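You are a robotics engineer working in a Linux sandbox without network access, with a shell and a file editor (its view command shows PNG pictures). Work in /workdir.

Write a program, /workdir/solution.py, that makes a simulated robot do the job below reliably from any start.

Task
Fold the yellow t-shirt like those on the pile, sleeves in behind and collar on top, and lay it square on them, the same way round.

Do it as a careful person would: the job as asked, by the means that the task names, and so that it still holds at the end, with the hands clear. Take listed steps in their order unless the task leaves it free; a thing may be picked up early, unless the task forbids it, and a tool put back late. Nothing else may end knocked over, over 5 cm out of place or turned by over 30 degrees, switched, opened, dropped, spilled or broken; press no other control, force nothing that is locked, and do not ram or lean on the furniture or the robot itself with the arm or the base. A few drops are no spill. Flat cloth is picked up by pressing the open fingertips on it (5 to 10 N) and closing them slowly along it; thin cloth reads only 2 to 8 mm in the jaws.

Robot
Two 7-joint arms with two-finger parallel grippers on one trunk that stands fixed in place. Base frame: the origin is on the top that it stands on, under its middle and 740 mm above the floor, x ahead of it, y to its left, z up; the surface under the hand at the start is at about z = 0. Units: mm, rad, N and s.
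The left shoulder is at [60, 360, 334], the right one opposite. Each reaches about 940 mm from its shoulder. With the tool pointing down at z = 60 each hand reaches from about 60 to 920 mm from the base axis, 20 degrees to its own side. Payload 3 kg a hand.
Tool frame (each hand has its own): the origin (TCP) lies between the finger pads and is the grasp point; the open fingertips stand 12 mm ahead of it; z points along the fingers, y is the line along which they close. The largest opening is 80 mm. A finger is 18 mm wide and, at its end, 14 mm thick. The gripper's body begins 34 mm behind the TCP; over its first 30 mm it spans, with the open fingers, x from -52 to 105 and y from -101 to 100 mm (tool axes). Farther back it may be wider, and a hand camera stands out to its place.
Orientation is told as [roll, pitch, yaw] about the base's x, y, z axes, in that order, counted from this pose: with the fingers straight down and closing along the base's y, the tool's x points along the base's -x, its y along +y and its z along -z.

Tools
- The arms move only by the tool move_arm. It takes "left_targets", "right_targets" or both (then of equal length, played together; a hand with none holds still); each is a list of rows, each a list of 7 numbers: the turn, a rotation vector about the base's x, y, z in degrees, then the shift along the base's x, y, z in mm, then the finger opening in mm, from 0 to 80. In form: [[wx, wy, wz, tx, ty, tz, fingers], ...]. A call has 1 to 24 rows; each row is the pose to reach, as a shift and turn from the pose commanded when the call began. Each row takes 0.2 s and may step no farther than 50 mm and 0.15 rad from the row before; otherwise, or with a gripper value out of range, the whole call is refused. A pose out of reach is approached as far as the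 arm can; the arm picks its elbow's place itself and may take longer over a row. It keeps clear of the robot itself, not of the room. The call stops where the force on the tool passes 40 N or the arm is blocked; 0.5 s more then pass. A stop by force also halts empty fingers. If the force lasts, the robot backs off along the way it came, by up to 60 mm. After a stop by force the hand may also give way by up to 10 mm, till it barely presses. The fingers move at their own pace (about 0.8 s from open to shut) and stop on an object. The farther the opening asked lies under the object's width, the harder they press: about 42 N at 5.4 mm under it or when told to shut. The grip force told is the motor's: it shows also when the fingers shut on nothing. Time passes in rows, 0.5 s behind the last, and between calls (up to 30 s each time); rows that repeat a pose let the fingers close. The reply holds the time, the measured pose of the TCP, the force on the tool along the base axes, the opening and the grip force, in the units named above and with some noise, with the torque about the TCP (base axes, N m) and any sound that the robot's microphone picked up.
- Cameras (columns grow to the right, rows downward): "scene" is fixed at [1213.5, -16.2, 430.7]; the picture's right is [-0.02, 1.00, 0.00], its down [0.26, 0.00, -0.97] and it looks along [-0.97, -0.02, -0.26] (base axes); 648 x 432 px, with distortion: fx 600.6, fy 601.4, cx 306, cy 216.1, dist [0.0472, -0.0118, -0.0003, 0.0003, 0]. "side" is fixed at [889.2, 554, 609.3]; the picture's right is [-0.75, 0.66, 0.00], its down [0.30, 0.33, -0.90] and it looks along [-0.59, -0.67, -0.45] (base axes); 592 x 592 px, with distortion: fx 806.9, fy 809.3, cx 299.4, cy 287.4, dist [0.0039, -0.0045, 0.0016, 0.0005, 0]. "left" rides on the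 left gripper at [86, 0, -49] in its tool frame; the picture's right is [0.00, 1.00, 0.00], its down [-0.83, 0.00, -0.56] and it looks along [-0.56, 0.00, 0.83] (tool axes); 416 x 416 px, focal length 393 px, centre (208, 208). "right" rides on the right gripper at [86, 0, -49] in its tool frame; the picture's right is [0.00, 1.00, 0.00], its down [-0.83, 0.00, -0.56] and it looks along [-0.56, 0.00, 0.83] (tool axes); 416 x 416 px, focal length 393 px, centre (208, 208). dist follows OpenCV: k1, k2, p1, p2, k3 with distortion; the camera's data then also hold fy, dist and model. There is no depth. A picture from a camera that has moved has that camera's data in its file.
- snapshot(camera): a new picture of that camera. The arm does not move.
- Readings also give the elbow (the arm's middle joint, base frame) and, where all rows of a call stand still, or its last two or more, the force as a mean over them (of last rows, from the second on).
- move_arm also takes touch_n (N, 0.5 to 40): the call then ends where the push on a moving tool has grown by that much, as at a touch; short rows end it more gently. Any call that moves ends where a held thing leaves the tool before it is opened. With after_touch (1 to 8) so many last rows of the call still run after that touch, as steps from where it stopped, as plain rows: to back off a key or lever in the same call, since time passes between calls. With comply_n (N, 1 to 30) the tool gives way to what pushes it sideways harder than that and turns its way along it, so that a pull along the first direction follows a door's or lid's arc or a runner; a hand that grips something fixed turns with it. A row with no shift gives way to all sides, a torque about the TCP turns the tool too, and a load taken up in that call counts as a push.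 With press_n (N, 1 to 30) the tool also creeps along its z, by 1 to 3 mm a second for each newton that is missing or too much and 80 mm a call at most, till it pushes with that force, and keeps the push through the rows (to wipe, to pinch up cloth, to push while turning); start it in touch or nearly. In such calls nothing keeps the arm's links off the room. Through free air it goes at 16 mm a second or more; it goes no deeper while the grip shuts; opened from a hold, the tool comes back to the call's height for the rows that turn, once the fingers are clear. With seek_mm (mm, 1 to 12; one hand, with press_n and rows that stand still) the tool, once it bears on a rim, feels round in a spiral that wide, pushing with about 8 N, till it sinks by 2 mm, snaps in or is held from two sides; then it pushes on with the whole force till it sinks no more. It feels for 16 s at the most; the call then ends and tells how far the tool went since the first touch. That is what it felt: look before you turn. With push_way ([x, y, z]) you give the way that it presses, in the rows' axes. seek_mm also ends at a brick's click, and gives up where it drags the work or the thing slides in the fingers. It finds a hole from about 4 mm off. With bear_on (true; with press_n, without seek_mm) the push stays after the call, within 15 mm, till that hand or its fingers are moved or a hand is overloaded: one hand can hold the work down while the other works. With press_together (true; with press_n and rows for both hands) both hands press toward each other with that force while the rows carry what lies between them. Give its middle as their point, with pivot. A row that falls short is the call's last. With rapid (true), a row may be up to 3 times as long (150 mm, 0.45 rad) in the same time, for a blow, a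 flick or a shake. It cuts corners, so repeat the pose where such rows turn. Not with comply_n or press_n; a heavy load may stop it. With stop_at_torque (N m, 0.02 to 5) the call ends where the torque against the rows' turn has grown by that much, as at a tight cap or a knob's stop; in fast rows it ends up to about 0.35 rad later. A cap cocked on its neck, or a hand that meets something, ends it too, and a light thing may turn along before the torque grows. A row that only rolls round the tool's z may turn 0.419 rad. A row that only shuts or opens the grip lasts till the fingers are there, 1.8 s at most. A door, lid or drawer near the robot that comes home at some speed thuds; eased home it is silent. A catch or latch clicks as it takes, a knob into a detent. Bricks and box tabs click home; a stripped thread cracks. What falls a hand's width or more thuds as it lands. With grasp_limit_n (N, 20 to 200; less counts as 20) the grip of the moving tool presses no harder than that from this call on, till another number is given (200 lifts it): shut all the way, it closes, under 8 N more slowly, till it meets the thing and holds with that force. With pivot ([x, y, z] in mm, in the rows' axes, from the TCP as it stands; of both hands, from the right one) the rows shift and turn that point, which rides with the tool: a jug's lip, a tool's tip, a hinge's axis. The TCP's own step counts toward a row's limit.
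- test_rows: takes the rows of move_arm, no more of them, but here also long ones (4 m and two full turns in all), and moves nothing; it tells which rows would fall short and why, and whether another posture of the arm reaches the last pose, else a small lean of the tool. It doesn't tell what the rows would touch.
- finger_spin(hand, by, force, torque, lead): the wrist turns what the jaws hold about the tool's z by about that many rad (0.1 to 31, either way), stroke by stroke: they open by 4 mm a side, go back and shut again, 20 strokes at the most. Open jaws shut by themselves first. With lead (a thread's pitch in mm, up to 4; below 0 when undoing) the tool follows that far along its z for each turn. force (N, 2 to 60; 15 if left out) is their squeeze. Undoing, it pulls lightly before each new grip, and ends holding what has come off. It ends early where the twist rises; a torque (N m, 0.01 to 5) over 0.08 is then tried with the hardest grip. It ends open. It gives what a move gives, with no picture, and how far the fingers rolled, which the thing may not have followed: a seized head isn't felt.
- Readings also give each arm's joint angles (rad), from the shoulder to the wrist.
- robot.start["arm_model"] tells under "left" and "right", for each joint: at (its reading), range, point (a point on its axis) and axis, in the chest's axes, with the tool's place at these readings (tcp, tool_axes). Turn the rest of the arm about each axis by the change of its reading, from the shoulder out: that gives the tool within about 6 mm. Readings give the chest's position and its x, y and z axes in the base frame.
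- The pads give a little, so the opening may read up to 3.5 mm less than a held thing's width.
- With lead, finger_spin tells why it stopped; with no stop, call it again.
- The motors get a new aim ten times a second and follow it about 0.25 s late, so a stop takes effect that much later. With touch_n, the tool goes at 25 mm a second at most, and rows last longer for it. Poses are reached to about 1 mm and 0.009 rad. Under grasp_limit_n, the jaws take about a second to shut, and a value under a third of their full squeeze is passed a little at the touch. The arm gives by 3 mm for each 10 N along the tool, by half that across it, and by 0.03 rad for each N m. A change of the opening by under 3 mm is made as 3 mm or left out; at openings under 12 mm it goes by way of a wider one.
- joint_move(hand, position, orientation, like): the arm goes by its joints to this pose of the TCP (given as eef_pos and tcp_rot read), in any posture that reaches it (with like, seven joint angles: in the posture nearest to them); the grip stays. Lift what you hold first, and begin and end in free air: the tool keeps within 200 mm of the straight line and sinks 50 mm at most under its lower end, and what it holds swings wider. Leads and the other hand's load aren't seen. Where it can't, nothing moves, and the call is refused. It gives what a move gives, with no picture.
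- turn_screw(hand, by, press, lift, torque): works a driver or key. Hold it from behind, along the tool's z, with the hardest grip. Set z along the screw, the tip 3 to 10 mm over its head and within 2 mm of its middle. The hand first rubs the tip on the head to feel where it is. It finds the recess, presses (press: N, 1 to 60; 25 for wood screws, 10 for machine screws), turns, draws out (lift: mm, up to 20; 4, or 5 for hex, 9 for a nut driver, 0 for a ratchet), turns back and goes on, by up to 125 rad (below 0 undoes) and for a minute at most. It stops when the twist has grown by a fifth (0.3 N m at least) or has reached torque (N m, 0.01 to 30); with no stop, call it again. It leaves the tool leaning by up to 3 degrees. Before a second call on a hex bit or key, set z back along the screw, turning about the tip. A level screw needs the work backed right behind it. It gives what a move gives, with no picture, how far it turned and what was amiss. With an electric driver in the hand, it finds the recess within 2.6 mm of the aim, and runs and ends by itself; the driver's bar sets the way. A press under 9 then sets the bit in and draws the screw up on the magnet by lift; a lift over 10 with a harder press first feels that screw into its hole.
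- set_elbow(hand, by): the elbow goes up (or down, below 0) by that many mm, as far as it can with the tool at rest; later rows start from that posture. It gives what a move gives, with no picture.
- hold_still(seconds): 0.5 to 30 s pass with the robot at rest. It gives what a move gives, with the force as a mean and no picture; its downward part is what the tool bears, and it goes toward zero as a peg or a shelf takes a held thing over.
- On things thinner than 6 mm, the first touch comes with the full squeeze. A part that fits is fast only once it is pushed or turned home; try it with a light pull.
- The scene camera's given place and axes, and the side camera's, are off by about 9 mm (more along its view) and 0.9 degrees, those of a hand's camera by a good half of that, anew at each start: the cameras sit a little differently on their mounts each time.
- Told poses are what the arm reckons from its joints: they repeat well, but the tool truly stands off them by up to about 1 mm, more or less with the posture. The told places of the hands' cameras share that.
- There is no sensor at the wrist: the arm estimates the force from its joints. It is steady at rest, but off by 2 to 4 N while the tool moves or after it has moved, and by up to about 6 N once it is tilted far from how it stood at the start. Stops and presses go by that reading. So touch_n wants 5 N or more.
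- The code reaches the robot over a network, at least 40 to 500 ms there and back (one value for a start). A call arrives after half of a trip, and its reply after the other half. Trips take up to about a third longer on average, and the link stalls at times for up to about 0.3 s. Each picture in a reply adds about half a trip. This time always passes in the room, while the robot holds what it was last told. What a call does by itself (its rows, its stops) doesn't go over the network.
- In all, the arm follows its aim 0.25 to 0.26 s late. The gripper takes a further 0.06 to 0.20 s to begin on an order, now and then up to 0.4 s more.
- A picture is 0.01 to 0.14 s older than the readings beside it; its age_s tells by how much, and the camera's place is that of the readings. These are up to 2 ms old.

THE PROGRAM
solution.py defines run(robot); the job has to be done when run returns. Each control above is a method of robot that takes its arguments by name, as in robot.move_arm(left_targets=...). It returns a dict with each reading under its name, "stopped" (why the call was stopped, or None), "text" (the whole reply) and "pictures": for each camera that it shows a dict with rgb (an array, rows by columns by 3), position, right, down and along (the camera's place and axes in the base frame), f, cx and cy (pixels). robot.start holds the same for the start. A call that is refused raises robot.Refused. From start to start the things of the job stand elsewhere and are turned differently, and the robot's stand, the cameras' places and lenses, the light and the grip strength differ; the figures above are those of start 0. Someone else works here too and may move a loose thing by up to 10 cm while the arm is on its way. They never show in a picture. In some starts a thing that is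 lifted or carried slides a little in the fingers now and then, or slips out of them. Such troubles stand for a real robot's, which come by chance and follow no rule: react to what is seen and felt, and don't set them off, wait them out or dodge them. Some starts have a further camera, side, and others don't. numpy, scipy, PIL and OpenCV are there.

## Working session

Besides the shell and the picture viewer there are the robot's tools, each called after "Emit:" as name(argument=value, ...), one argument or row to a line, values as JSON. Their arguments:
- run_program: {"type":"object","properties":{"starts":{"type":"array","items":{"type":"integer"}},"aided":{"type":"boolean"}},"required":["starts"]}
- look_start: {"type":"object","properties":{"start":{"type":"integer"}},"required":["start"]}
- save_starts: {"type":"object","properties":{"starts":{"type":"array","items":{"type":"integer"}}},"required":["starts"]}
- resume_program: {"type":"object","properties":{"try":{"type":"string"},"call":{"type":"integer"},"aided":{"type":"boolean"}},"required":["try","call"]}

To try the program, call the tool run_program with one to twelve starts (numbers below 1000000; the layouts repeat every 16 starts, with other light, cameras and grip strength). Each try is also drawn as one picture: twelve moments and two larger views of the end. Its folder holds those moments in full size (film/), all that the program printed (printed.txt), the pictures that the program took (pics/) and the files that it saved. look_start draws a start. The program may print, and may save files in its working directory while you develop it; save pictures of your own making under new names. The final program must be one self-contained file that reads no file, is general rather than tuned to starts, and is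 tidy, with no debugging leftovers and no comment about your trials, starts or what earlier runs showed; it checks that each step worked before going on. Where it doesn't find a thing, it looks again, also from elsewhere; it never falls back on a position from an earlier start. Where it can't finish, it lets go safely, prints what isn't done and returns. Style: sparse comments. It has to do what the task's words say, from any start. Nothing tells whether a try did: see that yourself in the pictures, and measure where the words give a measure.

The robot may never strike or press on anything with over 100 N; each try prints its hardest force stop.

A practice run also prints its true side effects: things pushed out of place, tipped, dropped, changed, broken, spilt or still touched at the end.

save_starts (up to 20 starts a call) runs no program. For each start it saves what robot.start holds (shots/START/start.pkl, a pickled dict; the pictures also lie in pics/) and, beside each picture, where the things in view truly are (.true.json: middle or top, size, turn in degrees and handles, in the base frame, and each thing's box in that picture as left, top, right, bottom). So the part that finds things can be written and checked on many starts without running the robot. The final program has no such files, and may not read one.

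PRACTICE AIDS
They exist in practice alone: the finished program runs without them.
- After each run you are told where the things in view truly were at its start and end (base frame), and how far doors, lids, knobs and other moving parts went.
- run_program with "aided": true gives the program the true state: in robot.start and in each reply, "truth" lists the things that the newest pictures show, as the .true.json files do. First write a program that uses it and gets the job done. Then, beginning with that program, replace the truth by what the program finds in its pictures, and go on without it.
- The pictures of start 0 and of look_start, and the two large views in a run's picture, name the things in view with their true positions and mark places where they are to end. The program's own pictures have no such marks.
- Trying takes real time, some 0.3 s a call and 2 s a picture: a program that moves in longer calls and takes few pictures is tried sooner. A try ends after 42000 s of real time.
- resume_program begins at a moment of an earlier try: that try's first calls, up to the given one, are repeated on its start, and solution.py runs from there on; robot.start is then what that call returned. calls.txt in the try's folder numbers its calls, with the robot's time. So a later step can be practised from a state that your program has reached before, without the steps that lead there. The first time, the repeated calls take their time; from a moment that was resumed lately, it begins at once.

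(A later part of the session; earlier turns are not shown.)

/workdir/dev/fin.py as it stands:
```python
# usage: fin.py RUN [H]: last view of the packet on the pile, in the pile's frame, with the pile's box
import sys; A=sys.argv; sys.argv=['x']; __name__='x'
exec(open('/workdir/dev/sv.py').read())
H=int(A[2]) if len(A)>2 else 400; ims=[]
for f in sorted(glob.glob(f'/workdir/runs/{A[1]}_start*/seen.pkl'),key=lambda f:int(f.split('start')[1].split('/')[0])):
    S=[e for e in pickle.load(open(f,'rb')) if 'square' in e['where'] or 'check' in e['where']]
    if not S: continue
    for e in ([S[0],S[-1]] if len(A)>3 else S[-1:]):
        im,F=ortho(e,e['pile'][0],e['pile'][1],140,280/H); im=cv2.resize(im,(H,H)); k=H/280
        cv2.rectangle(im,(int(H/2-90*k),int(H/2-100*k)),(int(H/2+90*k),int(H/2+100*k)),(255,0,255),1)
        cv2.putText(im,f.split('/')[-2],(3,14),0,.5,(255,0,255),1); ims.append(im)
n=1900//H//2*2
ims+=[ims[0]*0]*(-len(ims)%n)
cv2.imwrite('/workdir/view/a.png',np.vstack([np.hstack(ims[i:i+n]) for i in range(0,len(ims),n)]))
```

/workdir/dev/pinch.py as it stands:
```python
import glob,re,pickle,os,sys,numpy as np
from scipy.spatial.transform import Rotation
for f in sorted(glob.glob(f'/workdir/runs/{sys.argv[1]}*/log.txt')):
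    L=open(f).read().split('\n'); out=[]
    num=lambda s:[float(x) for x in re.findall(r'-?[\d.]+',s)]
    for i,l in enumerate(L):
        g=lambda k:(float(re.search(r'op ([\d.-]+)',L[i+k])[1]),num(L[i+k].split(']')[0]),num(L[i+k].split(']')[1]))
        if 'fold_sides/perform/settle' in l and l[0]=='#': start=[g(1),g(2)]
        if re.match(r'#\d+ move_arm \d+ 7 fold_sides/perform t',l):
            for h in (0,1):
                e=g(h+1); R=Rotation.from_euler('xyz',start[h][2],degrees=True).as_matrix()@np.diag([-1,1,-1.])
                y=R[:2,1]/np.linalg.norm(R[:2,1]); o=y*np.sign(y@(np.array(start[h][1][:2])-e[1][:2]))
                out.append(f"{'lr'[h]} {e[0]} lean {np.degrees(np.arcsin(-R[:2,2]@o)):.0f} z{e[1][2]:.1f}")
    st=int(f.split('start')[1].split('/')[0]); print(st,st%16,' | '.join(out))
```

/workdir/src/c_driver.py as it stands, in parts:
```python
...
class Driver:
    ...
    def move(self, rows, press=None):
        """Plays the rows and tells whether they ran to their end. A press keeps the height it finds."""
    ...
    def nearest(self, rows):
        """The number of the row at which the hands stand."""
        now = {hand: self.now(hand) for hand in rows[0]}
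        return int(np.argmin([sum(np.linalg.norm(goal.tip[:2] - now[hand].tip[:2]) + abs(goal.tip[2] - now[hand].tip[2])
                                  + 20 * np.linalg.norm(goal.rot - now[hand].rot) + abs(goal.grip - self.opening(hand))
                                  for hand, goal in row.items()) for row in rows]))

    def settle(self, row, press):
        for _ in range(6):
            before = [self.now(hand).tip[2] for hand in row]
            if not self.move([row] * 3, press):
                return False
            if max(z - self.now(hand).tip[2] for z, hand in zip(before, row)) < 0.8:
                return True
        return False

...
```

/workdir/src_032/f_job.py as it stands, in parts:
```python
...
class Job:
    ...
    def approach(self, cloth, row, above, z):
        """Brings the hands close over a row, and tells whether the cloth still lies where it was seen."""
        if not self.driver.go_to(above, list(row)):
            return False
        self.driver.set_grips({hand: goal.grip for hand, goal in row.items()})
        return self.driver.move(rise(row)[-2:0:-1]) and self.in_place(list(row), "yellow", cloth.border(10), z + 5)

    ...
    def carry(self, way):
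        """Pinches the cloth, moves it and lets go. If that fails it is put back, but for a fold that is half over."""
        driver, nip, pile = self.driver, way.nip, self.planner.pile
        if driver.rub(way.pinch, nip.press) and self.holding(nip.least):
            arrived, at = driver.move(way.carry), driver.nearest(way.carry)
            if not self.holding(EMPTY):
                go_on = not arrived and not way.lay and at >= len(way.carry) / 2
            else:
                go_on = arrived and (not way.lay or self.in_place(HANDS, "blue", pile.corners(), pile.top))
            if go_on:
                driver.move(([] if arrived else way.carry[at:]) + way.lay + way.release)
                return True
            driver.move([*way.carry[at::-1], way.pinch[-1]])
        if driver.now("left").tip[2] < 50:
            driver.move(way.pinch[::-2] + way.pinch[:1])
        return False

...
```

Emit:
run_program(
  starts=[1016,952,1208,1224,1225,1219,1217,1220,1227,1221,1223,1230],
  aided=true,
)

```text
start 1016: the program ran to its end; ended at 395 s after 183 calls; force stops 0; side effects: none; picture: runs/035_start1016/film.png
truly, at the start (base frame, mm): yellow t-shirt middle [263.0, -52.0, 2.0], its own corners (two of the hem, then the upper outer ends) [[501.0, 38.0, 2.0], [420.0, -252.0, 3.0], [104.0, -246.0, 3.0], [228.0, 197.0, 3.0]], the middle of its top edge [90.0, -3.0, 2.0], 100% lying open; folded t-shirt middle [430.0, 268.0, 30.0], turned 84.0 degrees; folded t-shirt middle [425.0, 264.0, 10.0], turned 81.0 degrees
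truly, at the end (base frame, mm): yellow t-shirt middle [450.0, 263.0, 52.0], its own corners (two of the hem, then the upper outer ends) [[345.0, 236.0, 51.0], [354.0, 324.0, 52.0], [424.0, 228.0, 61.0], [459.0, 230.0, 49.0]], the middle of its top edge [361.0, 274.0, 48.0], 29% lying open; folded t-shirt middle [430.0, 268.0, 30.0], turned 84.0 degrees; folded t-shirt middle [425.0, 264.0, 10.0], turned 81.0 degrees

start 952: the program ran to its end; ended at 434 s after 183 calls; force stops 0; side effects: none; picture: runs/035_start952/film.png
truly, at the start (base frame, mm): yellow t-shirt middle [263.0, -52.0, 2.0], its own corners (two of the hem, then the upper outer ends) [[501.0, 38.0, 2.0], [420.0, -252.0, 3.0], [104.0, -246.0, 3.0], [228.0, 197.0, 3.0]], the middle of its top edge [90.0, -3.0, 2.0], 100% lying open; folded t-shirt middle [430.0, 268.0, 30.0], turned 84.0 degrees; folded t-shirt middle [425.0, 264.0, 10.0], turned 81.0 degrees
truly, at the end (base frame, mm): yellow t-shirt middle [439.0, 265.0, 52.0], its own corners (two of the hem, then the upper outer ends) [[344.0, 251.0, 55.0], [344.0, 325.0, 49.0], [421.0, 226.0, 62.0], [448.0, 233.0, 48.0]], the middle of its top edge [349.0, 271.0, 51.0], 28% lying open; folded t-shirt middle [430.0, 268.0, 30.0], turned 84.0 degrees; folded t-shirt middle [425.0, 264.0, 10.0], turned 81.0 degrees

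start 1208: the program ran to its end; ended at 406 s after 182 calls; force stops 0; side effects: none; picture: runs/035_start1208/film.png
truly, at the start (base frame, mm): yellow t-shirt middle [263.0, -52.0, 2.0], its own corners (two of the hem, then the upper outer ends) [[501.0, 38.0, 2.0], [420.0, -252.0, 3.0], [104.0, -246.0, 3.0], [228.0, 197.0, 3.0]], the middle of its top edge [90.0, -3.0, 2.0], 100% lying open; folded t-shirt middle [430.0, 268.0, 30.0], turned 84.0 degrees; folded t-shirt middle [425.0, 264.0, 10.0], turned 81.0 degrees
truly, at the end (base frame, mm): yellow t-shirt middle [442.0, 269.0, 52.0], its own corners (two of the hem, then the upper outer ends) [[344.0, 241.0, 51.0], [347.0, 322.0, 50.0], [422.0, 232.0, 64.0], [461.0, 214.0, 50.0]], the middle of its top edge [354.0, 270.0, 55.0], 28% lying open; folded t-shirt middle [430.0, 268.0, 30.0], turned 84.0 degrees; folded t-shirt middle [425.0, 264.0, 10.0], turned 81.0 degrees

start 1224: the program ran to its end; ended at 398 s after 184 calls; force stops 0; side effects: none; picture: runs/035_start1224/film.png
truly, at the start (base frame, mm): yellow t-shirt middle [263.0, -52.0, 2.0], its own corners (two of the hem, then the upper outer ends) [[501.0, 38.0, 2.0], [420.0, -252.0, 3.0], [104.0, -246.0, 3.0], [228.0, 197.0, 3.0]], the middle of its top edge [90.0, -3.0, 2.0], 100% lying open; folded t-shirt middle [430.0, 268.0, 30.0], turned 84.0 degrees; folded t-shirt middle [425.0, 264.0, 10.0], turned 81.0 degrees
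truly, at the end (base frame, mm): yellow t-shirt middle [446.0, 266.0, 51.0], its own corners (two of the hem, then the upper outer ends) [[347.0, 241.0, 58.0], [354.0, 325.0, 51.0], [430.0, 225.0, 60.0], [430.0, 257.0, 46.0]], the middle of its top edge [358.0, 276.0, 56.0], 29% lying open; folded t-shirt middle [430.0, 269.0, 30.0], turned 84.0 degrees; folded t-shirt middle [425.0, 264.0, 10.0], turned 81.0 degrees

start 1225: the program ran to its end; ended at 365 s after 184 calls; force stops 0; side effects: none; picture: runs/035_start1225/film.png
truly, at the start (base frame, mm): yellow t-shirt middle [319.0, -53.0, 2.0], its own corners (two of the hem, then the upper outer ends) [[559.0, 30.0, 2.0], [469.0, -258.0, 3.0], [153.0, -242.0, 3.0], [291.0, 197.0, 3.0]], the middle of its top edge [147.0, 1.0, 2.0], 100% lying open; folded t-shirt middle [441.0, 273.0, 30.0], turned 82.0 degrees; folded t-shirt middle [436.0, 269.0, 10.0], turned 80.0 degrees
truly, at the end (base frame, mm): yellow t-shirt middle [453.0, 270.0, 52.0], its own corners (two of the hem, then the upper outer ends) [[355.0, 247.0, 51.0], [363.0, 317.0, 53.0], [428.0, 237.0, 61.0], [450.0, 225.0, 50.0]], the middle of its top edge [364.0, 285.0, 51.0], 28% lying open; folded t-shirt middle [441.0, 273.0, 30.0], turned 82.0 degrees; folded t-shirt middle [436.0, 269.0, 10.0], turned 80.0 degrees

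start 1219: the program ran to its end; ended at 343 s after 162 calls; force stops 0; side effects: none; picture: runs/035_start1219/film.png
truly, at the start (base frame, mm): yellow t-shirt middle [277.0, 1.0, 2.0], its own corners (two of the hem, then the upper outer ends) [[463.0, 175.0, 2.0], [498.0, -124.0, 3.0], [204.0, -239.0, 3.0], [150.0, 218.0, 3.0]], the middle of its top edge [98.0, -20.0, 2.0], 100% lying open; folded t-shirt middle [402.0, 322.0, 30.0], turned 67.0 degrees; folded t-shirt middle [399.0, 320.0, 10.0], turned 64.0 degrees
truly, at the end (base frame, mm): yellow t-shirt middle [402.0, 315.0, 53.0], its own corners (two of the hem, then the upper outer ends) [[306.0, 333.0, 51.0], [337.0, 388.0, 51.0], [367.0, 286.0, 62.0], [392.0, 281.0, 50.0]], the middle of its top edge [318.0, 350.0, 48.0], 27% lying open; folded t-shirt middle [402.0, 322.0, 30.0], turned 67.0 degrees; folded t-shirt middle [399.0, 320.0, 10.0], turned 64.0 degrees

start 1217: the program ran to its end; ended at 342 s after 180 calls; force stops 0; side effects: none; picture: runs/035_start1217/film.png
truly, at the start (base frame, mm): yellow t-shirt middle [396.0, -105.0, 2.0], its own corners (two of the hem, then the upper outer ends) [[161.0, -202.0, 2.0], [233.0, 90.0, 2.0], [549.0, 94.0, 3.0], [439.0, -353.0, 3.0]], the middle of its top edge [571.0, -148.0, 2.0], 100% lying open; folded t-shirt middle [279.0, -448.0, 30.0], turned -90.0 degrees; folded t-shirt middle [284.0, -443.0, 10.0], turned -93.0 degrees
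truly, at the end (base frame, mm): yellow t-shirt middle [266.0, -443.0, 52.0], its own corners (two of the hem, then the upper outer ends) [[356.0, -418.0, 48.0], [356.0, -493.0, 48.0], [273.0, -405.0, 63.0], [255.0, -393.0, 50.0]], the middle of its top edge [363.0, -442.0, 42.0], 28% lying open; folded t-shirt middle [279.0, -448.0, 30.0], turned -90.0 degrees; folded t-shirt middle [284.0, -443.0, 10.0], turned -93.0 degrees

start 1220: the program ran to its end; ended at 275 s after 146 calls; force stops 0; side effects: none; picture: runs/035_start1220/film.png
truly, at the start (base frame, mm): yellow t-shirt middle [411.0, -51.0, 2.0], its own corners (two of the hem, then the upper outer ends) [[253.0, -250.0, 2.0], [173.0, 40.0, 3.0], [447.0, 198.0, 3.0], [569.0, -246.0, 3.0]], the middle of its top edge [584.0, -3.0, 2.0], 100% lying open; folded t-shirt middle [279.0, -441.0, 30.0], turned -58.0 degrees; folded t-shirt middle [279.0, -436.0, 10.0], turned -61.0 degrees
truly, at the end (base frame, mm): yellow t-shirt middle [269.0, -449.0, 52.0], its own corners (two of the hem, then the upper outer ends) [[327.0, -373.0, 46.0], [365.0, -431.0, 48.0], [255.0, -409.0, 60.0], [235.0, -416.0, 49.0]], the middle of its top edge [345.0, -398.0, 42.0], 28% lying open; folded t-shirt middle [279.0, -441.0, 30.0], turned -58.0 degrees; folded t-shirt middle [279.0, -436.0, 10.0], turned -61.0 degrees

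start 1227: the program ran to its end; ended at 358 s after 180 calls; force stops 0; side effects: none; picture: runs/035_start1227/film.png
truly, at the start (base frame, mm): yellow t-shirt middle [297.0, -39.0, 2.0], its own corners (two of the hem, then the upper outer ends) [[112.0, -214.0, 2.0], [75.0, 85.0, 3.0], [369.0, 202.0, 3.0], [426.0, -255.0, 3.0]], the middle of its top edge [475.0, -17.0, 2.0], 100% lying open; folded t-shirt middle [285.0, -442.0, 30.0], turned -62.0 degrees; folded t-shirt middle [287.0, -434.0, 10.0], turned -65.0 degrees
truly, at the end (base frame, mm): yellow t-shirt middle [276.0, -447.0, 52.0], its own corners (two of the hem, then the upper outer ends) [[346.0, -372.0, 47.0], [369.0, -438.0, 51.0], [282.0, -404.0, 57.0], [300.0, -474.0, 49.0]], the middle of its top edge [350.0, -392.0, 48.0], 28% lying open; folded t-shirt middle [285.0, -442.0, 30.0], turned -62.0 degrees; folded t-shirt middle [287.0, -434.0, 10.0], turned -65.0 degrees

start 1221: the program ran to its end; ended at 360 s after 150 calls; force stops 0; side effects: none; picture: runs/035_start1221/film.png
truly, at the start (base frame, mm): yellow t-shirt middle [424.0, -41.0, 2.0], its own corners (two of the hem, then the upper outer ends) [[243.0, -220.0, 2.0], [199.0, 78.0, 3.0], [490.0, 201.0, 3.0], [557.0, -254.0, 3.0]], the middle of its top edge [602.0, -15.0, 2.0], 100% lying open; folded t-shirt middle [316.0, -510.0, 30.0], turned -112.0 degrees; folded t-shirt middle [319.0, -508.0, 10.0], turned -114.0 degrees
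truly, at the end (base frame, mm): yellow t-shirt middle [305.0, -506.0, 53.0], its own corners (two of the hem, then the upper outer ends) [[403.0, -520.0, 53.0], [375.0, -569.0, 48.0], [334.0, -489.0, 70.0], [319.0, -482.0, 49.0]], the middle of its top edge [392.0, -527.0, 46.0], 26% lying open; folded t-shirt middle [316.0, -510.0, 30.0], turned -112.0 degrees; folded t-shirt middle [319.0, -508.0, 10.0], turned -114.0 degrees

start 1223: the program ran to its end; ended at 353 s after 197 calls; force stops 0; side effects: none; picture: runs/035_start1223/film.png
truly, at the start (base frame, mm): yellow t-shirt middle [353.0, 19.0, 2.0], its own corners (two of the hem, then the upper outer ends) [[159.0, -145.0, 2.0], [138.0, 155.0, 3.0], [438.0, 256.0, 3.0], [470.0, -203.0, 3.0]], the middle of its top edge [532.0, 32.0, 2.0], 100% lying open; folded t-shirt middle [340.0, -435.0, 30.0], turned -68.0 degrees; folded t-shirt middle [342.0, -424.0, 10.0], turned -71.0 degrees
truly, at the end (base frame, mm): yellow t-shirt middle [329.0, -440.0, 52.0], its own corners (two of the hem, then the upper outer ends) [[410.0, -367.0, 46.0], [430.0, -438.0, 48.0], [323.0, -405.0, 62.0], [307.0, -398.0, 49.0]], the middle of its top edge [414.0, -404.0, 47.0], 28% lying open; folded t-shirt middle [340.0, -435.0, 30.0], turned -68.0 degrees; folded t-shirt middle [342.0, -424.0, 10.0], turned -71.0 degrees

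start 1230: the program ran to its end; ended at 317 s after 168 calls; force stops 1, the hardest at 59 N; side effects: none; picture: runs/035_start1230/film.png
truly, at the start (base frame, mm): yellow t-shirt middle [380.0, -3.0, 2.0], its own corners (two of the hem, then the upper outer ends) [[139.0, -82.0, 2.0], [234.0, 204.0, 3.0], [549.0, 183.0, 3.0], [404.0, -254.0, 3.0]], the middle of its top edge [551.0, -60.0, 2.0], 100% lying open; folded t-shirt middle [325.0, -410.0, 30.0], turned -66.0 degrees; folded t-shirt middle [326.0, -400.0, 10.0], turned -69.0 degrees
truly, at the end (base frame, mm): yellow t-shirt middle [324.0, -410.0, 52.0], its own corners (two of the hem, then the upper outer ends) [[405.0, -340.0, 51.0], [429.0, -402.0, 51.0], [323.0, -374.0, 63.0], [287.0, -385.0, 49.0]], the middle of its top edge [406.0, -378.0, 50.0], 28% lying open; folded t-shirt middle [325.0, -410.0, 30.0], turned -66.0 degrees; folded t-shirt middle [326.0, -400.0, 10.0], turned -69.0 degrees
```

```bash
cd /workdir; cat runs/035_start*/printed.txt; grep -E "STOP|MOVE FAILED|REFUSED|NOT IN PLACE|PERFORMED False|out of reach" runs/035_start*/log.txt | cut -c1-260; python3 dev/pinch.py 035; python3 dev/fin.py 035 450; for d in runs/035_start*; do echo $d $(grep PACKET $d/log.txt | tail -n 1) $(grep HEIGHT $d/log.txt | tail -n 1); done
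```

```text
runs/035_start1016/log.txt:#166 move_arm 24  lay_on_pile/perform t=352.0 (56s)  left hand out of reach, approached as far as the arm can: row 12 (row 12: joint 4 at its end (1 is at the shoulder); short by 5.0 mm and 0.017 rad)
runs/035_start1016/log.txt:MOVE FAILED lay_on_pile/perform
runs/035_start1224/log.txt:#123 move_arm 8  fold_in_half/perform/lift t=269.8 (3s)  right hand out of reach, approached as far as the arm can: row 5 (row 5: joint 4 at its end (1 is at the shoulder); short by 31.0 mm and 0.087 rad)
runs/035_start1224/log.txt:MOVE FAILED fold_in_half/perform/lift
runs/035_start1224/log.txt:#167 move_arm 24  lay_on_pile/perform t=355.0 (55s)  left hand out of reach, approached as far as the arm can: row 12 (row 12: joint 4 at its end (1 is at the shoulder); short by 5.0 mm and 0.017 rad)
runs/035_start1224/log.txt:MOVE FAILED lay_on_pile/perform
runs/035_start1230/log.txt:#45 move_arm 3 7 fold_sides/bring/slide/settle t=82.9 (17s) STOP stopped in row 3 (right hand): the force on the tool passed its limit at 59 N (the readings are from after the stop); the commanded pose is now the measured one
runs/035_start1230/log.txt:MOVE FAILED fold_sides/bring/slide/settle
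1016 8 l 5.4 lean 3 z14.2 | r 2.2 lean 3 z14.3 | l 1.9 lean 3 z14.6 | r 3.2 lean 3 z14.2
1208 8 l 5.0 lean 3 z13.5 | r 2.2 lean 3 z14.4 | l 2.9 lean 3 z13.9 | r 3.2 lean 3 z13.8
1217 1 l 3.2 lean 3 z14.2 | r 2.9 lean 3 z14.3 | l 4.3 lean 3 z14.4 | r 2.9 lean 3 z14.1
1219 3 l 3.0 lean 3 z14.2 | r 3.6 lean 3 z13.9 | l 2.8 lean 3 z14.4 | r 2.5 lean 3 z13.9
1220 4 l 4.2 lean 3 z15.0 | r 2.6 lean 3 z14.1 | l 2.2 lean 3 z14.6 | r 2.4 lean 3 z14.2
1221 5 l 3.4 lean 3 z13.9 | r 3.4 lean 3 z14.2 | l 2.3 lean 3 z14.1 | r 3.8 lean 3 z14.2
1223 7 l 2.8 lean 3 z13.9 | r 2.2 lean 3 z14.3 | l 2.2 lean 3 z13.9 | r 2.8 lean 3 z14.2
1224 8 l 4.2 lean 3 z14.3 | r 2.4 lean 3 z15.0 | l 2.4 lean 3 z14.1 | r 2.4 lean 3 z14.5
1225 9 l 5.1 lean 3 z14.1 | r 2.1 lean 3 z14.8 | l 2.5 lean 3 z14.3 | r 2.8 lean 3 z15.0
1227 11 l 3.0 lean 3 z14.2 | r 3.0 lean 3 z14.2 | l 2.5 lean 3 z13.9 | r 3.5 lean 3 z14.1
1230 14 l 3.4 lean 3 z14.3 | r 2.5 lean 3 z14.2 | l 2.5 lean 3 z14.7 | r 4.7 lean 3 z14.2
952 8 l 3.6 lean 3 z14.4 | r 2.3 lean 3 z14.5 | l 2.0 lean 3 z14.4 | r 2.6 lean 2 z13.9
runs/035_start1016 PACKET [442. 267.] 175.6 [193. 185.] rel pile [-13. 1.] 0.9 HEIGHT [(30.0, 0.29)]
runs/035_start1208 PACKET [433. 269.] 179.6 [193. 185.] rel pile [-4. -2.] 4.8 HEIGHT [(29.0, 0.28)]
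runs/035_start1217 PACKET [ 277. -448.] -1.2 [195. 185.] rel pile [0. 1.] -0.9 HEIGHT [(34.0, 0.28)]
runs/035_start1219 PACKET [396. 320.] 156.0 [195. 180.] rel pile [5. 4.] -1.4 HEIGHT [(33.0, 0.27)]
runs/035_start1220 PACKET [ 277. -447.] 33.9 [196. 180.] rel pile [-4. -1.] 0.7 HEIGHT [(33.0, 0.28)]
runs/035_start1221 PACKET [ 312. -513.] -21.6 [194. 172.] rel pile [-3. -2.] -0.9 HEIGHT [(34.0, 0.26)]
runs/035_start1223 PACKET [ 339. -437.] 22.9 [197. 182.] rel pile [-1. 1.] 0.7 HEIGHT [(31.0, 0.28)]
runs/035_start1224 PACKET [438. 269.] 174.7 [193. 189.] rel pile [-9. -1.] 0.5 HEIGHT [(31.0, 0.29)]
runs/035_start1225 PACKET [444. 272.] 171.5 [199. 184.] rel pile [-3. 2.] -1.8 HEIGHT [(28.0, 0.28)]
runs/035_start1227 PACKET [ 282. -442.] 29.0 [197. 185.] rel pile [-3. 3.] 0.7 HEIGHT [(34.0, 0.28)]
runs/035_start1230 PACKET [ 331. -407.] 21.7 [192. 179.] rel pile [7. 1.] -2.9 HEIGHT [(30.0, 0.28)]
runs/035_start952 PACKET [428. 268.] 173.9 [200. 184.] rel pile [0. 0.] -0.2 HEIGHT [(30.0, 0.28)]
```

View /workdir/view/a.png

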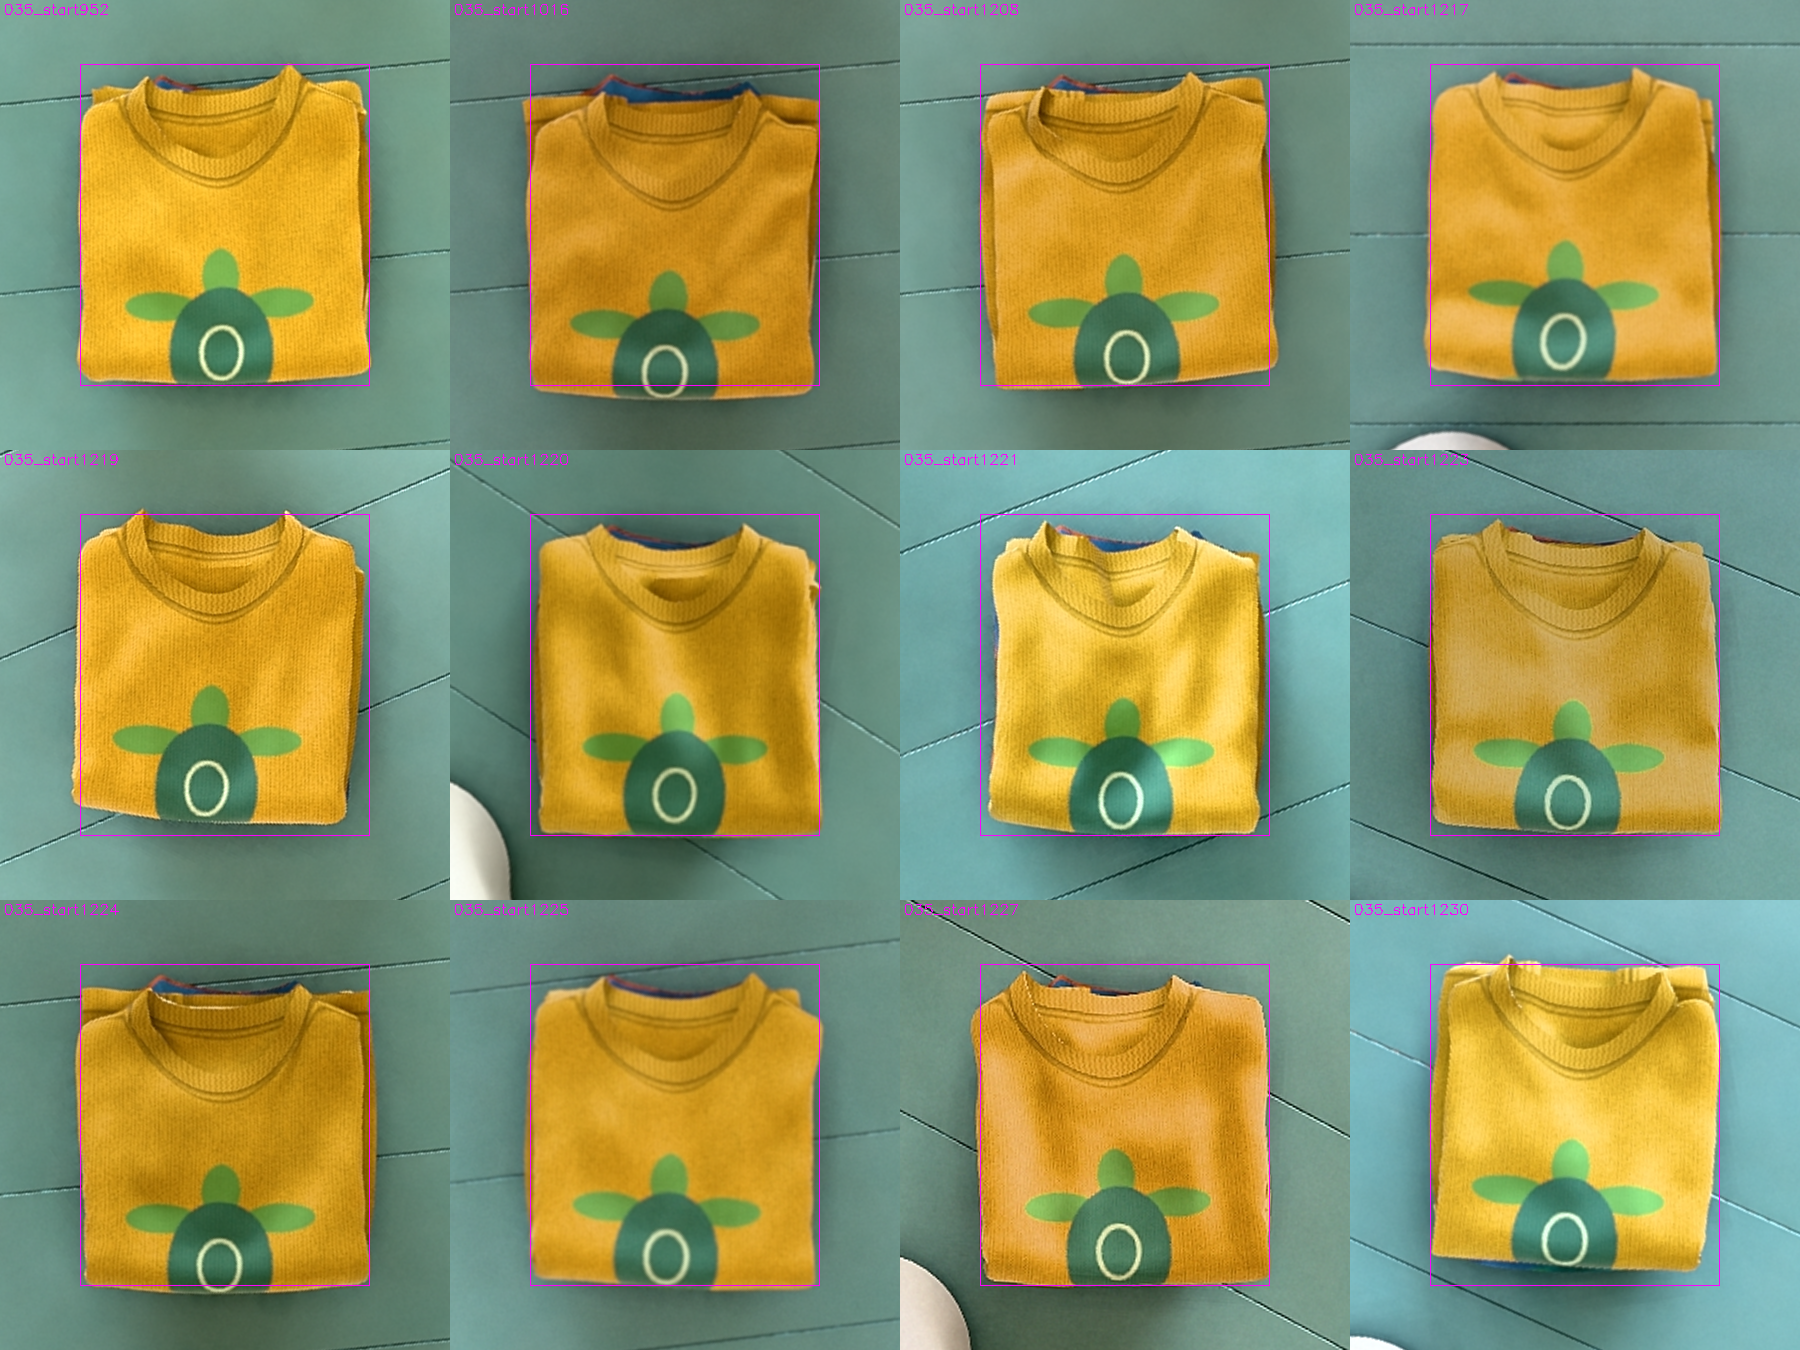

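```bash
cd /workdir; grep -A14 "^#163 " runs/035_start1016/log.txt | cut -c1-200; grep -A12 "^#164 " runs/035_start1224/log.txt | cut -c1-200; for s in 952 1208; do grep -A2 -E "move_arm (24|12)  lay_on_pile/perform " runs/035_start$s/log.txt | tail -n 7 | cut -c1-200; done; grep -B4 -A14 "^#123 " runs/035_start1224/log.txt | cut -c1-200; grep -B8 -A12 "^#45 " runs/035_start1230/log.txt | cut -c1-200
```

```text
#163 move_arm 12  lay_on_pile/perform t=348.3 (47s) 
       l [506.3, 334.6, 213.9] [ 30.  -5. -95.] F [0.4, 3.5, 1.3] op 8.0 q [ 0.78 -0.22 -0.93  2.82 -0.68 -0.06 -1.13]
       r [492.9, 189.6, 215.3] [-30.  -6.  85.] F [-0.1, -1.7, -2.7] op 7.7 q [ 1.54  0.56 -0.65  1.88 -0.2   0.48 -0.26]
#166 move_arm 24  lay_on_pile/perform t=352.0 (56s)  left hand out of reach, approached as far as the arm can: row 12 (row 12: joint 4 at its end (1 is at the shoulder); short by 5.0 mm and 0.017 rad)
       l [408.5, 344.5, 109.3] [ 18.  -4. -95.] F [0.4, 1.9, -1.1] op 8.0 q [ 1.38 -0.06 -1.51  3.03 -0.39 -0.19 -1.39]
       r [390.6, 199.0, 104.3] [-22.  -6.  85.] F [0.9, 0.2, 0.7] op 7.7 q [ 1.59  0.64 -0.53  2.   -0.11  0.36 -0.18]
MOVE FAILED lay_on_pile/perform
#167 move_arm 1  lay_on_pile/perform t=353.5 (19s) 
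       l [408.6, 344.6, 109.3] [ 18.  -4. -95.] F [0.33, 2.33, -0.95] op 38.1 q [ 1.38 -0.06 -1.51  3.03 -0.39 -0.19 -1.38]
       r [390.7, 199.0, 104.2] [-22.  -6.  85.] F [0.84, -0.07, 0.75] op 37.8 q [ 1.59  0.64 -0.53  2.   -0.11  0.36 -0.18]
#168 move_arm 6  lay_on_pile/perform/lift t=355.6 (16s) 
       l [408.0, 344.5, 255.7] [ 19.  -4. -95.] F [2.7, 3.9, 0.5] op 38.1 q [ 0.57 -0.81 -0.72  2.98 -0.73  0.61 -1.14]
       r [390.4, 199.0, 252.1] [-22.  -6.  85.] F [1.1, -0.3, -3.1] op 37.8 q [ 1.7   0.36 -0.65  1.98 -0.19  0.64 -0.21]
#169 move_arm 13  lay_on_pile/perform/lift t=359.7 (5s) 
       l [408.3, 344.3, 311.8] [ 19.  -4. -93.] F [2.1, 3.1, -0.3] op 38.1 q [ 0.59 -0.94 -0.63  2.9  -0.62  0.82 -1.14]
#164 move_arm 12  lay_on_pile/perform t=351.2 (44s) 
       l [507.1, 333.6, 216.0] [ 30.  -6. -96.] F [-2.0, 1.5, -1.9] op 8.0 q [ 0.84 -0.24 -1.    2.81 -0.74 -0.03 -1.09]
       r [492.7, 188.7, 215.0] [-30.  -6.  84.] F [0.7, 0.2, -0.6] op 8.0 q [ 1.55  0.56 -0.66  1.87 -0.2   0.49 -0.26]
#167 move_arm 24  lay_on_pile/perform t=355.0 (55s)  left hand out of reach, approached as far as the arm can: row 12 (row 12: joint 4 at its end (1 is at the shoulder); short by 5.0 mm and 0.017 rad)
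       l [408.6, 344.1, 109.2] [ 18.  -3. -95.] F [-1.3, 1.6, -1.7] op 8.0 q [ 1.36 -0.05 -1.5   3.03 -0.43 -0.19 -1.36]
       r [390.7, 199.3, 104.5] [-22.  -6.  84.] F [0.7, 1.7, -0.3] op 8.0 q [ 1.59  0.64 -0.53  2.   -0.1   0.36 -0.18]
MOVE FAILED lay_on_pile/perform
#168 move_arm 1  lay_on_pile/perform t=356.2 (17s) 
       l [408.7, 344.2, 109.3] [ 18.  -3. -95.] F [-1.36, 1.9, -1.64] op 38.1 q [ 1.36 -0.04 -1.5   3.03 -0.43 -0.19 -1.36]
       r [390.7, 199.4, 104.6] [-22.  -6.  84.] F [0.61, 1.29, -0.53] op 38.1 q [ 1.59  0.64 -0.53  2.   -0.1   0.37 -0.18]
#169 move_arm 6  lay_on_pile/perform/lift t=358.4 (20s) 
       l [407.7, 344.6, 255.6] [ 19.  -3. -95.] F [-1.7, 2.5, -0.8] op 38.1 q [ 0.58 -0.81 -0.73  2.97 -0.75  0.62 -1.13]
       r [390.0, 199.2, 251.8] [-22.  -6.  84.] F [1.7, 0.1, 0.4] op 38.1 q [ 1.65  0.35 -0.6   1.98 -0.22  0.65 -0.19]
       r [505.5, 75.9, 213.0] [-28.  -6.  85.] F [-0.6, 0.9, -0.9] op 7.4 q [ 1.52  0.34 -0.74  2.19 -0.34  0.33 -0.3 ]
#164 move_arm 12  lay_on_pile/perform t=382.3 (50s) 
       l [506.9, 333.9, 218.8] [ 30.  -6. -96.] F [1.1, -0.5, -1.1] op 8.3 q [ 0.82 -0.25 -0.97  2.82 -0.7  -0.03 -1.13]
       r [492.4, 188.1, 216.6] [-30.  -6.  84.] F [0.1, 0.1, -0.6] op 7.3 q [ 1.53  0.55 -0.64  1.88 -0.22  0.49 -0.24]
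#167 move_arm 24  lay_on_pile/perform t=388.8 (76s) 
       l [291.3, 357.8, 90.7] [  8.  -8. -96.] F [-1.6, 1.4, -1.6] op 38.4 q [ 0.15  0.06 -0.65  2.94 -2.08 -0.26 -0.08]
       r [279.0, 211.1, 91.6] [-5. -6. 84.] F [0.3, 1.2, -1.3] op 38.4 q [ 1.4   0.52 -0.18  2.08  0.06  0.43 -0.28]
       r [507.7, 76.2, 216.3] [-28.  -6.  86.] F [2.2, 0.5, 1.3] op 7.9 q [ 1.53  0.34 -0.75  2.19 -0.3   0.33 -0.36]
#163 move_arm 12  lay_on_pile/perform t=356.6 (42s) 
       l [505.5, 332.8, 219.0] [ 30.  -6. -95.] F [-0.6, -1.6, 0.0] op 8.3 q [ 0.81 -0.26 -0.97  2.82 -0.75 -0.02 -1.07]
       r [492.7, 187.8, 219.4] [-30.  -6.  85.] F [1.7, -1.1, 0.1] op 7.9 q [ 1.55  0.55 -0.66  1.88 -0.2   0.48 -0.27]
#166 move_arm 24  lay_on_pile/perform t=362.8 (75s) 
       l [287.6, 354.7, 91.2] [  8.  -8. -96.] F [-1.0, -1.6, 0.6] op 38.5 q [ 0.13  0.04 -0.64  2.96 -2.05 -0.24 -0.1 ]
       r [275.3, 207.5, 90.8] [-5. -6. 85.] F [0.2, 1.0, -1.0] op 38.5 q [ 1.4   0.51 -0.18  2.09  0.07  0.43 -0.29]
       r [354.8, -209.9, 33.5] [ 7. -3. 15.] F [0.0, -0.4, 2.6] op 3.8 q [ 0.48  0.26  0.18  2.78  1.31  0.05 -0.92]
#122 move_arm 7  fold_in_half/perform t=267.8 (27s) 
       l [513.5, -233.7, 46.6] [  -1.  -10. -165.] F [-1.0, 2.1, -0.2] op 30.4 q [ 0.45  1.22  0.73  1.11 -0.6   1.12 -1.78]
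       r [370.4, -269.7, 46.2] [-2. -5. 15.] F [1.2, 1.3, 0.3] op 29.7 q [ 0.61  0.22 -0.05  2.87  1.03 -0.06 -0.73]
#123 move_arm 8  fold_in_half/perform/lift t=269.8 (3s)  right hand out of reach, approached as far as the arm can: row 5 (row 5: joint 4 at its end (1 is at the shoulder); short by 31.0 mm and 0.087 
       l [514.1, -233.7, 182.7] [   0.  -11. -165.] F [0.3, 1.1, -0.3] op 30.4 q [ 0.39  1.04  0.85  1.13 -0.54  1.3  -1.77]
       r [366.9, -270.7, 150.3] [ -2. -22.  15.] F [0.6, 0.1, -1.3] op 29.7 q [ 0.28 -0.23  0.4   3.03  1.37 -0.09 -0.96]
MOVE FAILED fold_in_half/perform/lift
#124 move_arm 20  fold_in_half/perform/lift t=274.6 (3s) 
       l [514.2, 231.1, 311.7] [ -10.   -6. -105.] F [-1.2, 2.8, 0.9] op 30.4 q [-0.86 -0.21  1.05  2.2   0.28  1.24 -1.8 ]
       r [456.3, -270.7, 311.2] [ -9. -20.  36.] F [0.7, -0.3, -0.3] op 29.7 q [-0.25 -0.66  0.53  2.8   0.54  0.59 -0.75]
#125 move_arm 1  fold_in_half/perform/lift t=275.4 (1s) 
       l [514.3, 230.3, 311.8] [ -10.   -6. -105.] F [-0.7, 2.7, 0.0] op 30.4 q [-0.86 -0.21  1.06  2.2   0.28  1.24 -1.79]
       r [456.1, -270.7, 310.8] [ -9. -20.  36.] F [0.8, -0.1, -0.2] op 29.7 q [-0.25 -0.66  0.53  2.8   0.54  0.59 -0.75]
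PERFORMED True
#128 move_arm 1  fold_in_half t=282.7 (1s) 
       r [409.0, -58.6, 410.6] [ 0. 34. 82.] F [-0.35, 1.49, 1.96] op 80.1 q [ 0.76  0.01  0.1   1.84 -0.32  1.8  -0.56]
FOUND 9 yellow fold_in_half call 129
#132 move_arm 1  lay_on_pile/find_pile t=289.4 (1s) 
       l [528.7, 77.0, 252.2] [  1.  -0. -75.] F [-2.0, 0.1, 1.3] op 80.0 q [ 0.51  0.09  0.03  2.18 -0.01  0.85 -0.75]
       r [449.0, -159.4, 252.1] [-1. -0. 71.] F [2.3, 0.3, 0.9] op 80.0 q [ 0.46 -0.22  0.02  2.55  0.    0.81 -0.76]
#41 move_arm 4  fold_sides/bring/slide/approach t=79.7 (1s) 
       l [529.1, 78.6, 88.0] [ -1.  -0. -74.] F [-0.1, -0.2, 0.2] op 80.0 q [ 0.53  0.41  0.01  2.22  0.02  0.51 -0.78]
       r [447.9, -159.3, 88.1] [ 1.  0. 71.] F [-0.9, 0.6, 0.1] op 80.0 q [ 0.45  0.19  0.02  2.6   0.01  0.36 -0.77]
#44 move_arm 2  fold_sides/bring/slide t=81.1 (2s) 
       l [529.4, 76.9, 18.7] [  0.  -0. -74.] F [-1.8, 0.5, 0.2] op 80.0 q [ 0.54  0.58  0.    2.18 -0.    0.38 -0.76]
       r [449.1, -159.4, 18.5] [ 0. -0. 71.] F [-0.6, 0.4, -1.0] op 80.0 q [ 0.46  0.42  0.01  2.55 -0.02  0.17 -0.74]
#45 move_arm 3 7 fold_sides/bring/slide/settle t=82.9 (17s) STOP stopped in row 3 (right hand): the force on the tool passed its limit at 59 N (the readings are from after the stop); the commanded pos
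       l [529.6, 77.0, 14.8] [ -1.   0. -74.] F [0.0, -0.5, 1.4] op 80.0 q [ 0.53  0.59  0.01  2.17 -0.    0.38 -0.76]
       r [449.7, -158.5, 14.5] [ 1. -0. 71.] F [0.8, -0.1, 3.5] op 80.0 q [ 0.44  0.43  0.03  2.55 -0.01  0.17 -0.76]
MOVE FAILED fold_sides/bring/slide/settle
#46 move_arm 3 7 fold_sides/bring/slide/settle t=84.1 (15s) 
       l [529.4, 76.8, 14.3] [ -0.  -0. -75.] F [-0.6, 0.9, 6.5] op 80.0 q [ 0.53  0.59  0.01  2.18 -0.    0.37 -0.76]
       r [449.4, -159.0, 14.5] [ 0. -0. 70.] F [0.7, -0.3, 6.8] op 80.0 q [ 0.45  0.43  0.02  2.55 -0.01  0.16 -0.75]
#47 move_arm 6 7 fold_sides/bring/slide t=85.9 (22s) 
       l [588.1, 77.4, 14.8] [ -0.   0. -75.] F [-2.2, -0.9, 5.3] op 80.0 q [ 0.48  0.68  0.01  1.99 -0.01  0.47 -0.8 ]
       r [507.7, -159.2, 14.4] [ 0.  0. 71.] F [-0.3, -0.2, 9.4] op 80.0 q [ 0.4   0.5   0.01  2.38 -0.03  0.26 -0.79]
#48 move_arm 6  fold_sides/bring/slide/lift t=87.7 (8s) 
       l [588.0, 78.4, 249.7] [  1.  -0. -75.] F [-0.9, -0.4, 0.1] op 80.0 q [ 0.46  0.23  0.03  1.99 -0.02  0.9  -0.8 ]
       r [507.7, -159.5, 250.4] [-1. -0. 71.] F [1.1, 0.6, 0.5] op 80.0 q [ 0.4  -0.07  0.03  2.38 -0.02  0.81 -0.8 ]
```

```bash
cd /workdir; grep -E "out of reach|blocked" runs/02[4-9]_*/log.txt runs/03[0-5]_*/log.txt | grep -v "033_start\|034_start" | sed -E 's/runs.//; s/.log.txt//; s/approached as far as the arm can//' | cut -c1-230; ls -d runs/02[4-9]_*/log.txt runs/03[0-5]_*/log.txt | wc -l
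```

```text
031_start948:#88 move_arm 14  fold_in_half/perform/lift t=191.8 (66s)  left hand out of reach, : row 12 (row 12: the arm would meet the other arm; short by 12.0 mm and 0.0 rad)
031_start952:#146 move_arm 9  fold_in_half/perform/lift t=343.8 (2s)  right hand out of reach, : row 6 (row 6: joint 4 at its end (1 is at the shoulder); short by 34.0 mm and 0.105 rad)
035_start1016:#166 move_arm 24  lay_on_pile/perform t=352.0 (56s)  left hand out of reach, : row 12 (row 12: joint 4 at its end (1 is at the shoulder); short by 5.0 mm and 0.017 rad)
035_start1224:#123 move_arm 8  fold_in_half/perform/lift t=269.8 (3s)  right hand out of reach, : row 5 (row 5: joint 4 at its end (1 is at the shoulder); short by 31.0 mm and 0.087 rad)
035_start1224:#167 move_arm 24  lay_on_pile/perform t=355.0 (55s)  left hand out of reach, : row 12 (row 12: joint 4 at its end (1 is at the shoulder); short by 5.0 mm and 0.017 rad)
52
```

```bash
cd /workdir; python3 - <<'EOF'
p='src/c_driver.py'; s=open(p).read()
old='''    def settle(self, row, press):
'''
new='''    def finish(self, rows):
        """Plays the rows. Where one falls short, the rest is planned anew from the posture that the arm has taken."""
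        for _ in range(4):
            if self.move(rows) or self.reading["stopped"]:
                return
            rows = rows[self.nearest(rows):]

'''+old
assert old in s; s=s.replace(old,new)
open(p,'w').write(s)
p='src/f_job.py'; s=open(p).read()
old="driver.move(([] if arrived else way.carry[at:]) + way.lay + way.release)"
assert old in s; s=s.replace(old,old.replace("driver.move","driver.finish"))
open(p,'w').write(s)
EOF
./mk.sh dev/hook.py; awk 'length>120' src/*.py; sed -n '/def nearest/,/def settle/p' src/c_driver.py
```

```text
    def nearest(self, rows):
        """The number of the row at which the hands stand."""
        now = {hand: self.now(hand) for hand in rows[0]}
        return int(np.argmin([sum(np.linalg.norm(goal.tip[:2] - now[hand].tip[:2]) + abs(goal.tip[2] - now[hand].tip[2])
                                  + 20 * np.linalg.norm(goal.rot - now[hand].rot) + abs(goal.grip - self.opening(hand))
                                  for hand, goal in row.items()) for row in rows]))

    def finish(self, rows):
        """Plays the rows. Where one falls short, the rest is planned anew from the posture that the arm has taken."""
        for _ in range(4):
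            if self.move(rows) or self.reading["stopped"]:
                return
            rows = rows[self.nearest(rows):]

    def settle(self, row, press):
```

Emit:
run_program(
  starts=[1016,1224,1240,1256,1241,1272],
  aided=true,
)

```text
start 1016: the program ran to its end; ended at 399 s after 181 calls; force stops 0; side effects: none; picture: runs/036_start1016/film.png
truly, at the start (base frame, mm): yellow t-shirt middle [263.0, -52.0, 2.0], its own corners (two of the hem, then the upper outer ends) [[501.0, 38.0, 2.0], [420.0, -252.0, 3.0], [104.0, -246.0, 3.0], [228.0, 197.0, 3.0]], the middle of its top edge [90.0, -3.0, 2.0], 100% lying open; folded t-shirt middle [430.0, 268.0, 30.0], turned 84.0 degrees; folded t-shirt middle [425.0, 264.0, 10.0], turned 81.0 degrees
truly, at the end (base frame, mm): yellow t-shirt middle [441.0, 266.0, 52.0], its own corners (two of the hem, then the upper outer ends) [[346.0, 253.0, 53.0], [348.0, 311.0, 49.0], [418.0, 231.0, 62.0], [435.0, 226.0, 50.0]], the middle of its top edge [353.0, 270.0, 51.0], 27% lying open; folded t-shirt middle [430.0, 268.0, 30.0], turned 84.0 degrees; folded t-shirt middle [425.0, 264.0, 10.0], turned 81.0 degrees

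start 1224: the program ran to its end; ended at 409 s after 183 calls; force stops 0; side effects: none; picture: runs/036_start1224/film.png
truly, at the start (base frame, mm): yellow t-shirt middle [263.0, -52.0, 2.0], its own corners (two of the hem, then the upper outer ends) [[501.0, 38.0, 2.0], [420.0, -252.0, 3.0], [104.0, -246.0, 3.0], [228.0, 197.0, 3.0]], the middle of its top edge [90.0, -3.0, 2.0], 100% lying open; folded t-shirt middle [430.0, 268.0, 30.0], turned 84.0 degrees; folded t-shirt middle [425.0, 264.0, 10.0], turned 81.0 degrees
truly, at the end (base frame, mm): yellow t-shirt middle [439.0, 268.0, 52.0], its own corners (two of the hem, then the upper outer ends) [[338.0, 240.0, 48.0], [346.0, 309.0, 50.0], [425.0, 221.0, 56.0], [423.0, 260.0, 45.0]], the middle of its top edge [352.0, 276.0, 54.0], 26% lying open; folded t-shirt middle [430.0, 268.0, 30.0], turned 84.0 degrees; folded t-shirt middle [425.0, 264.0, 10.0], turned 81.0 degrees

start 1240: the program ran to its end; ended at 405 s after 184 calls; force stops 0; side effects: none; picture: runs/036_start1240/film.png
truly, at the start (base frame, mm): yellow t-shirt middle [263.0, -52.0, 2.0], its own corners (two of the hem, then the upper outer ends) [[501.0, 38.0, 2.0], [420.0, -252.0, 3.0], [104.0, -246.0, 3.0], [228.0, 197.0, 3.0]], the middle of its top edge [90.0, -3.0, 2.0], 100% lying open; folded t-shirt middle [430.0, 268.0, 30.0], turned 84.0 degrees; folded t-shirt middle [425.0, 264.0, 10.0], turned 81.0 degrees
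truly, at the end (base frame, mm): yellow t-shirt middle [444.0, 266.0, 52.0], its own corners (two of the hem, then the upper outer ends) [[347.0, 240.0, 49.0], [359.0, 301.0, 50.0], [419.0, 231.0, 64.0], [450.0, 223.0, 50.0]], the middle of its top edge [354.0, 285.0, 46.0], 28% lying open; folded t-shirt middle [430.0, 268.0, 30.0], turned 84.0 degrees; folded t-shirt middle [425.0, 264.0, 10.0], turned 81.0 degrees

start 1256: the program ran to its end; ended at 409 s after 182 calls; force stops 0; side effects: none; picture: runs/036_start1256/film.png
truly, at the start (base frame, mm): yellow t-shirt middle [263.0, -52.0, 2.0], its own corners (two of the hem, then the upper outer ends) [[501.0, 38.0, 2.0], [420.0, -252.0, 3.0], [104.0, -246.0, 3.0], [228.0, 197.0, 3.0]], the middle of its top edge [90.0, -3.0, 2.0], 100% lying open; folded t-shirt middle [430.0, 268.0, 30.0], turned 84.0 degrees; folded t-shirt middle [425.0, 264.0, 10.0], turned 81.0 degrees
truly, at the end (base frame, mm): yellow t-shirt middle [436.0, 265.0, 52.0], its own corners (two of the hem, then the upper outer ends) [[331.0, 242.0, 53.0], [339.0, 318.0, 52.0], [423.0, 222.0, 63.0], [465.0, 226.0, 50.0]], the middle of its top edge [348.0, 270.0, 52.0], 28% lying open; folded t-shirt middle [430.0, 268.0, 30.0], turned 84.0 degrees; folded t-shirt middle [425.0, 264.0, 10.0], turned 81.0 degrees

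start 1241: the program ran to its end; ended at 345 s after 170 calls; force stops 0; side effects: none; picture: runs/036_start1241/film.png
truly, at the start (base frame, mm): yellow t-shirt middle [319.0, -53.0, 2.0], its own corners (two of the hem, then the upper outer ends) [[559.0, 30.0, 2.0], [469.0, -258.0, 3.0], [153.0, -242.0, 3.0], [291.0, 197.0, 3.0]], the middle of its top edge [147.0, 1.0, 2.0], 100% lying open; folded t-shirt middle [440.0, 273.0, 30.0], turned 83.0 degrees; folded t-shirt middle [436.0, 269.0, 10.0], turned 80.0 degrees
truly, at the end (base frame, mm): yellow t-shirt middle [450.0, 266.0, 53.0], its own corners (two of the hem, then the upper outer ends) [[353.0, 259.0, 58.0], [362.0, 316.0, 51.0], [432.0, 224.0, 65.0], [466.0, 222.0, 50.0]], the middle of its top edge [358.0, 285.0, 52.0], 27% lying open; folded t-shirt middle [440.0, 273.0, 30.0], turned 83.0 degrees; folded t-shirt middle [436.0, 269.0, 10.0], turned 80.0 degrees

start 1272: the program ran to its end; ended at 494 s after 183 calls; force stops 0; side effects: none; picture: runs/036_start1272/film.png
truly, at the start (base frame, mm): yellow t-shirt middle [263.0, -52.0, 2.0], its own corners (two of the hem, then the upper outer ends) [[501.0, 38.0, 2.0], [420.0, -252.0, 3.0], [104.0, -246.0, 3.0], [228.0, 197.0, 3.0]], the middle of its top edge [90.0, -3.0, 2.0], 100% lying open; folded t-shirt middle [430.0, 268.0, 30.0], turned 84.0 degrees; folded t-shirt middle [425.0, 264.0, 10.0], turned 81.0 degrees
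truly, at the end (base frame, mm): yellow t-shirt middle [440.0, 267.0, 51.0], its own corners (two of the hem, then the upper outer ends) [[346.0, 238.0, 49.0], [351.0, 321.0, 51.0], [423.0, 238.0, 61.0], [434.0, 218.0, 50.0]], the middle of its top edge [346.0, 279.0, 45.0], 29% lying open; folded t-shirt middle [430.0, 268.0, 30.0], turned 84.0 degrees; folded t-shirt middle [425.0, 264.0, 10.0], turned 81.0 degrees
```

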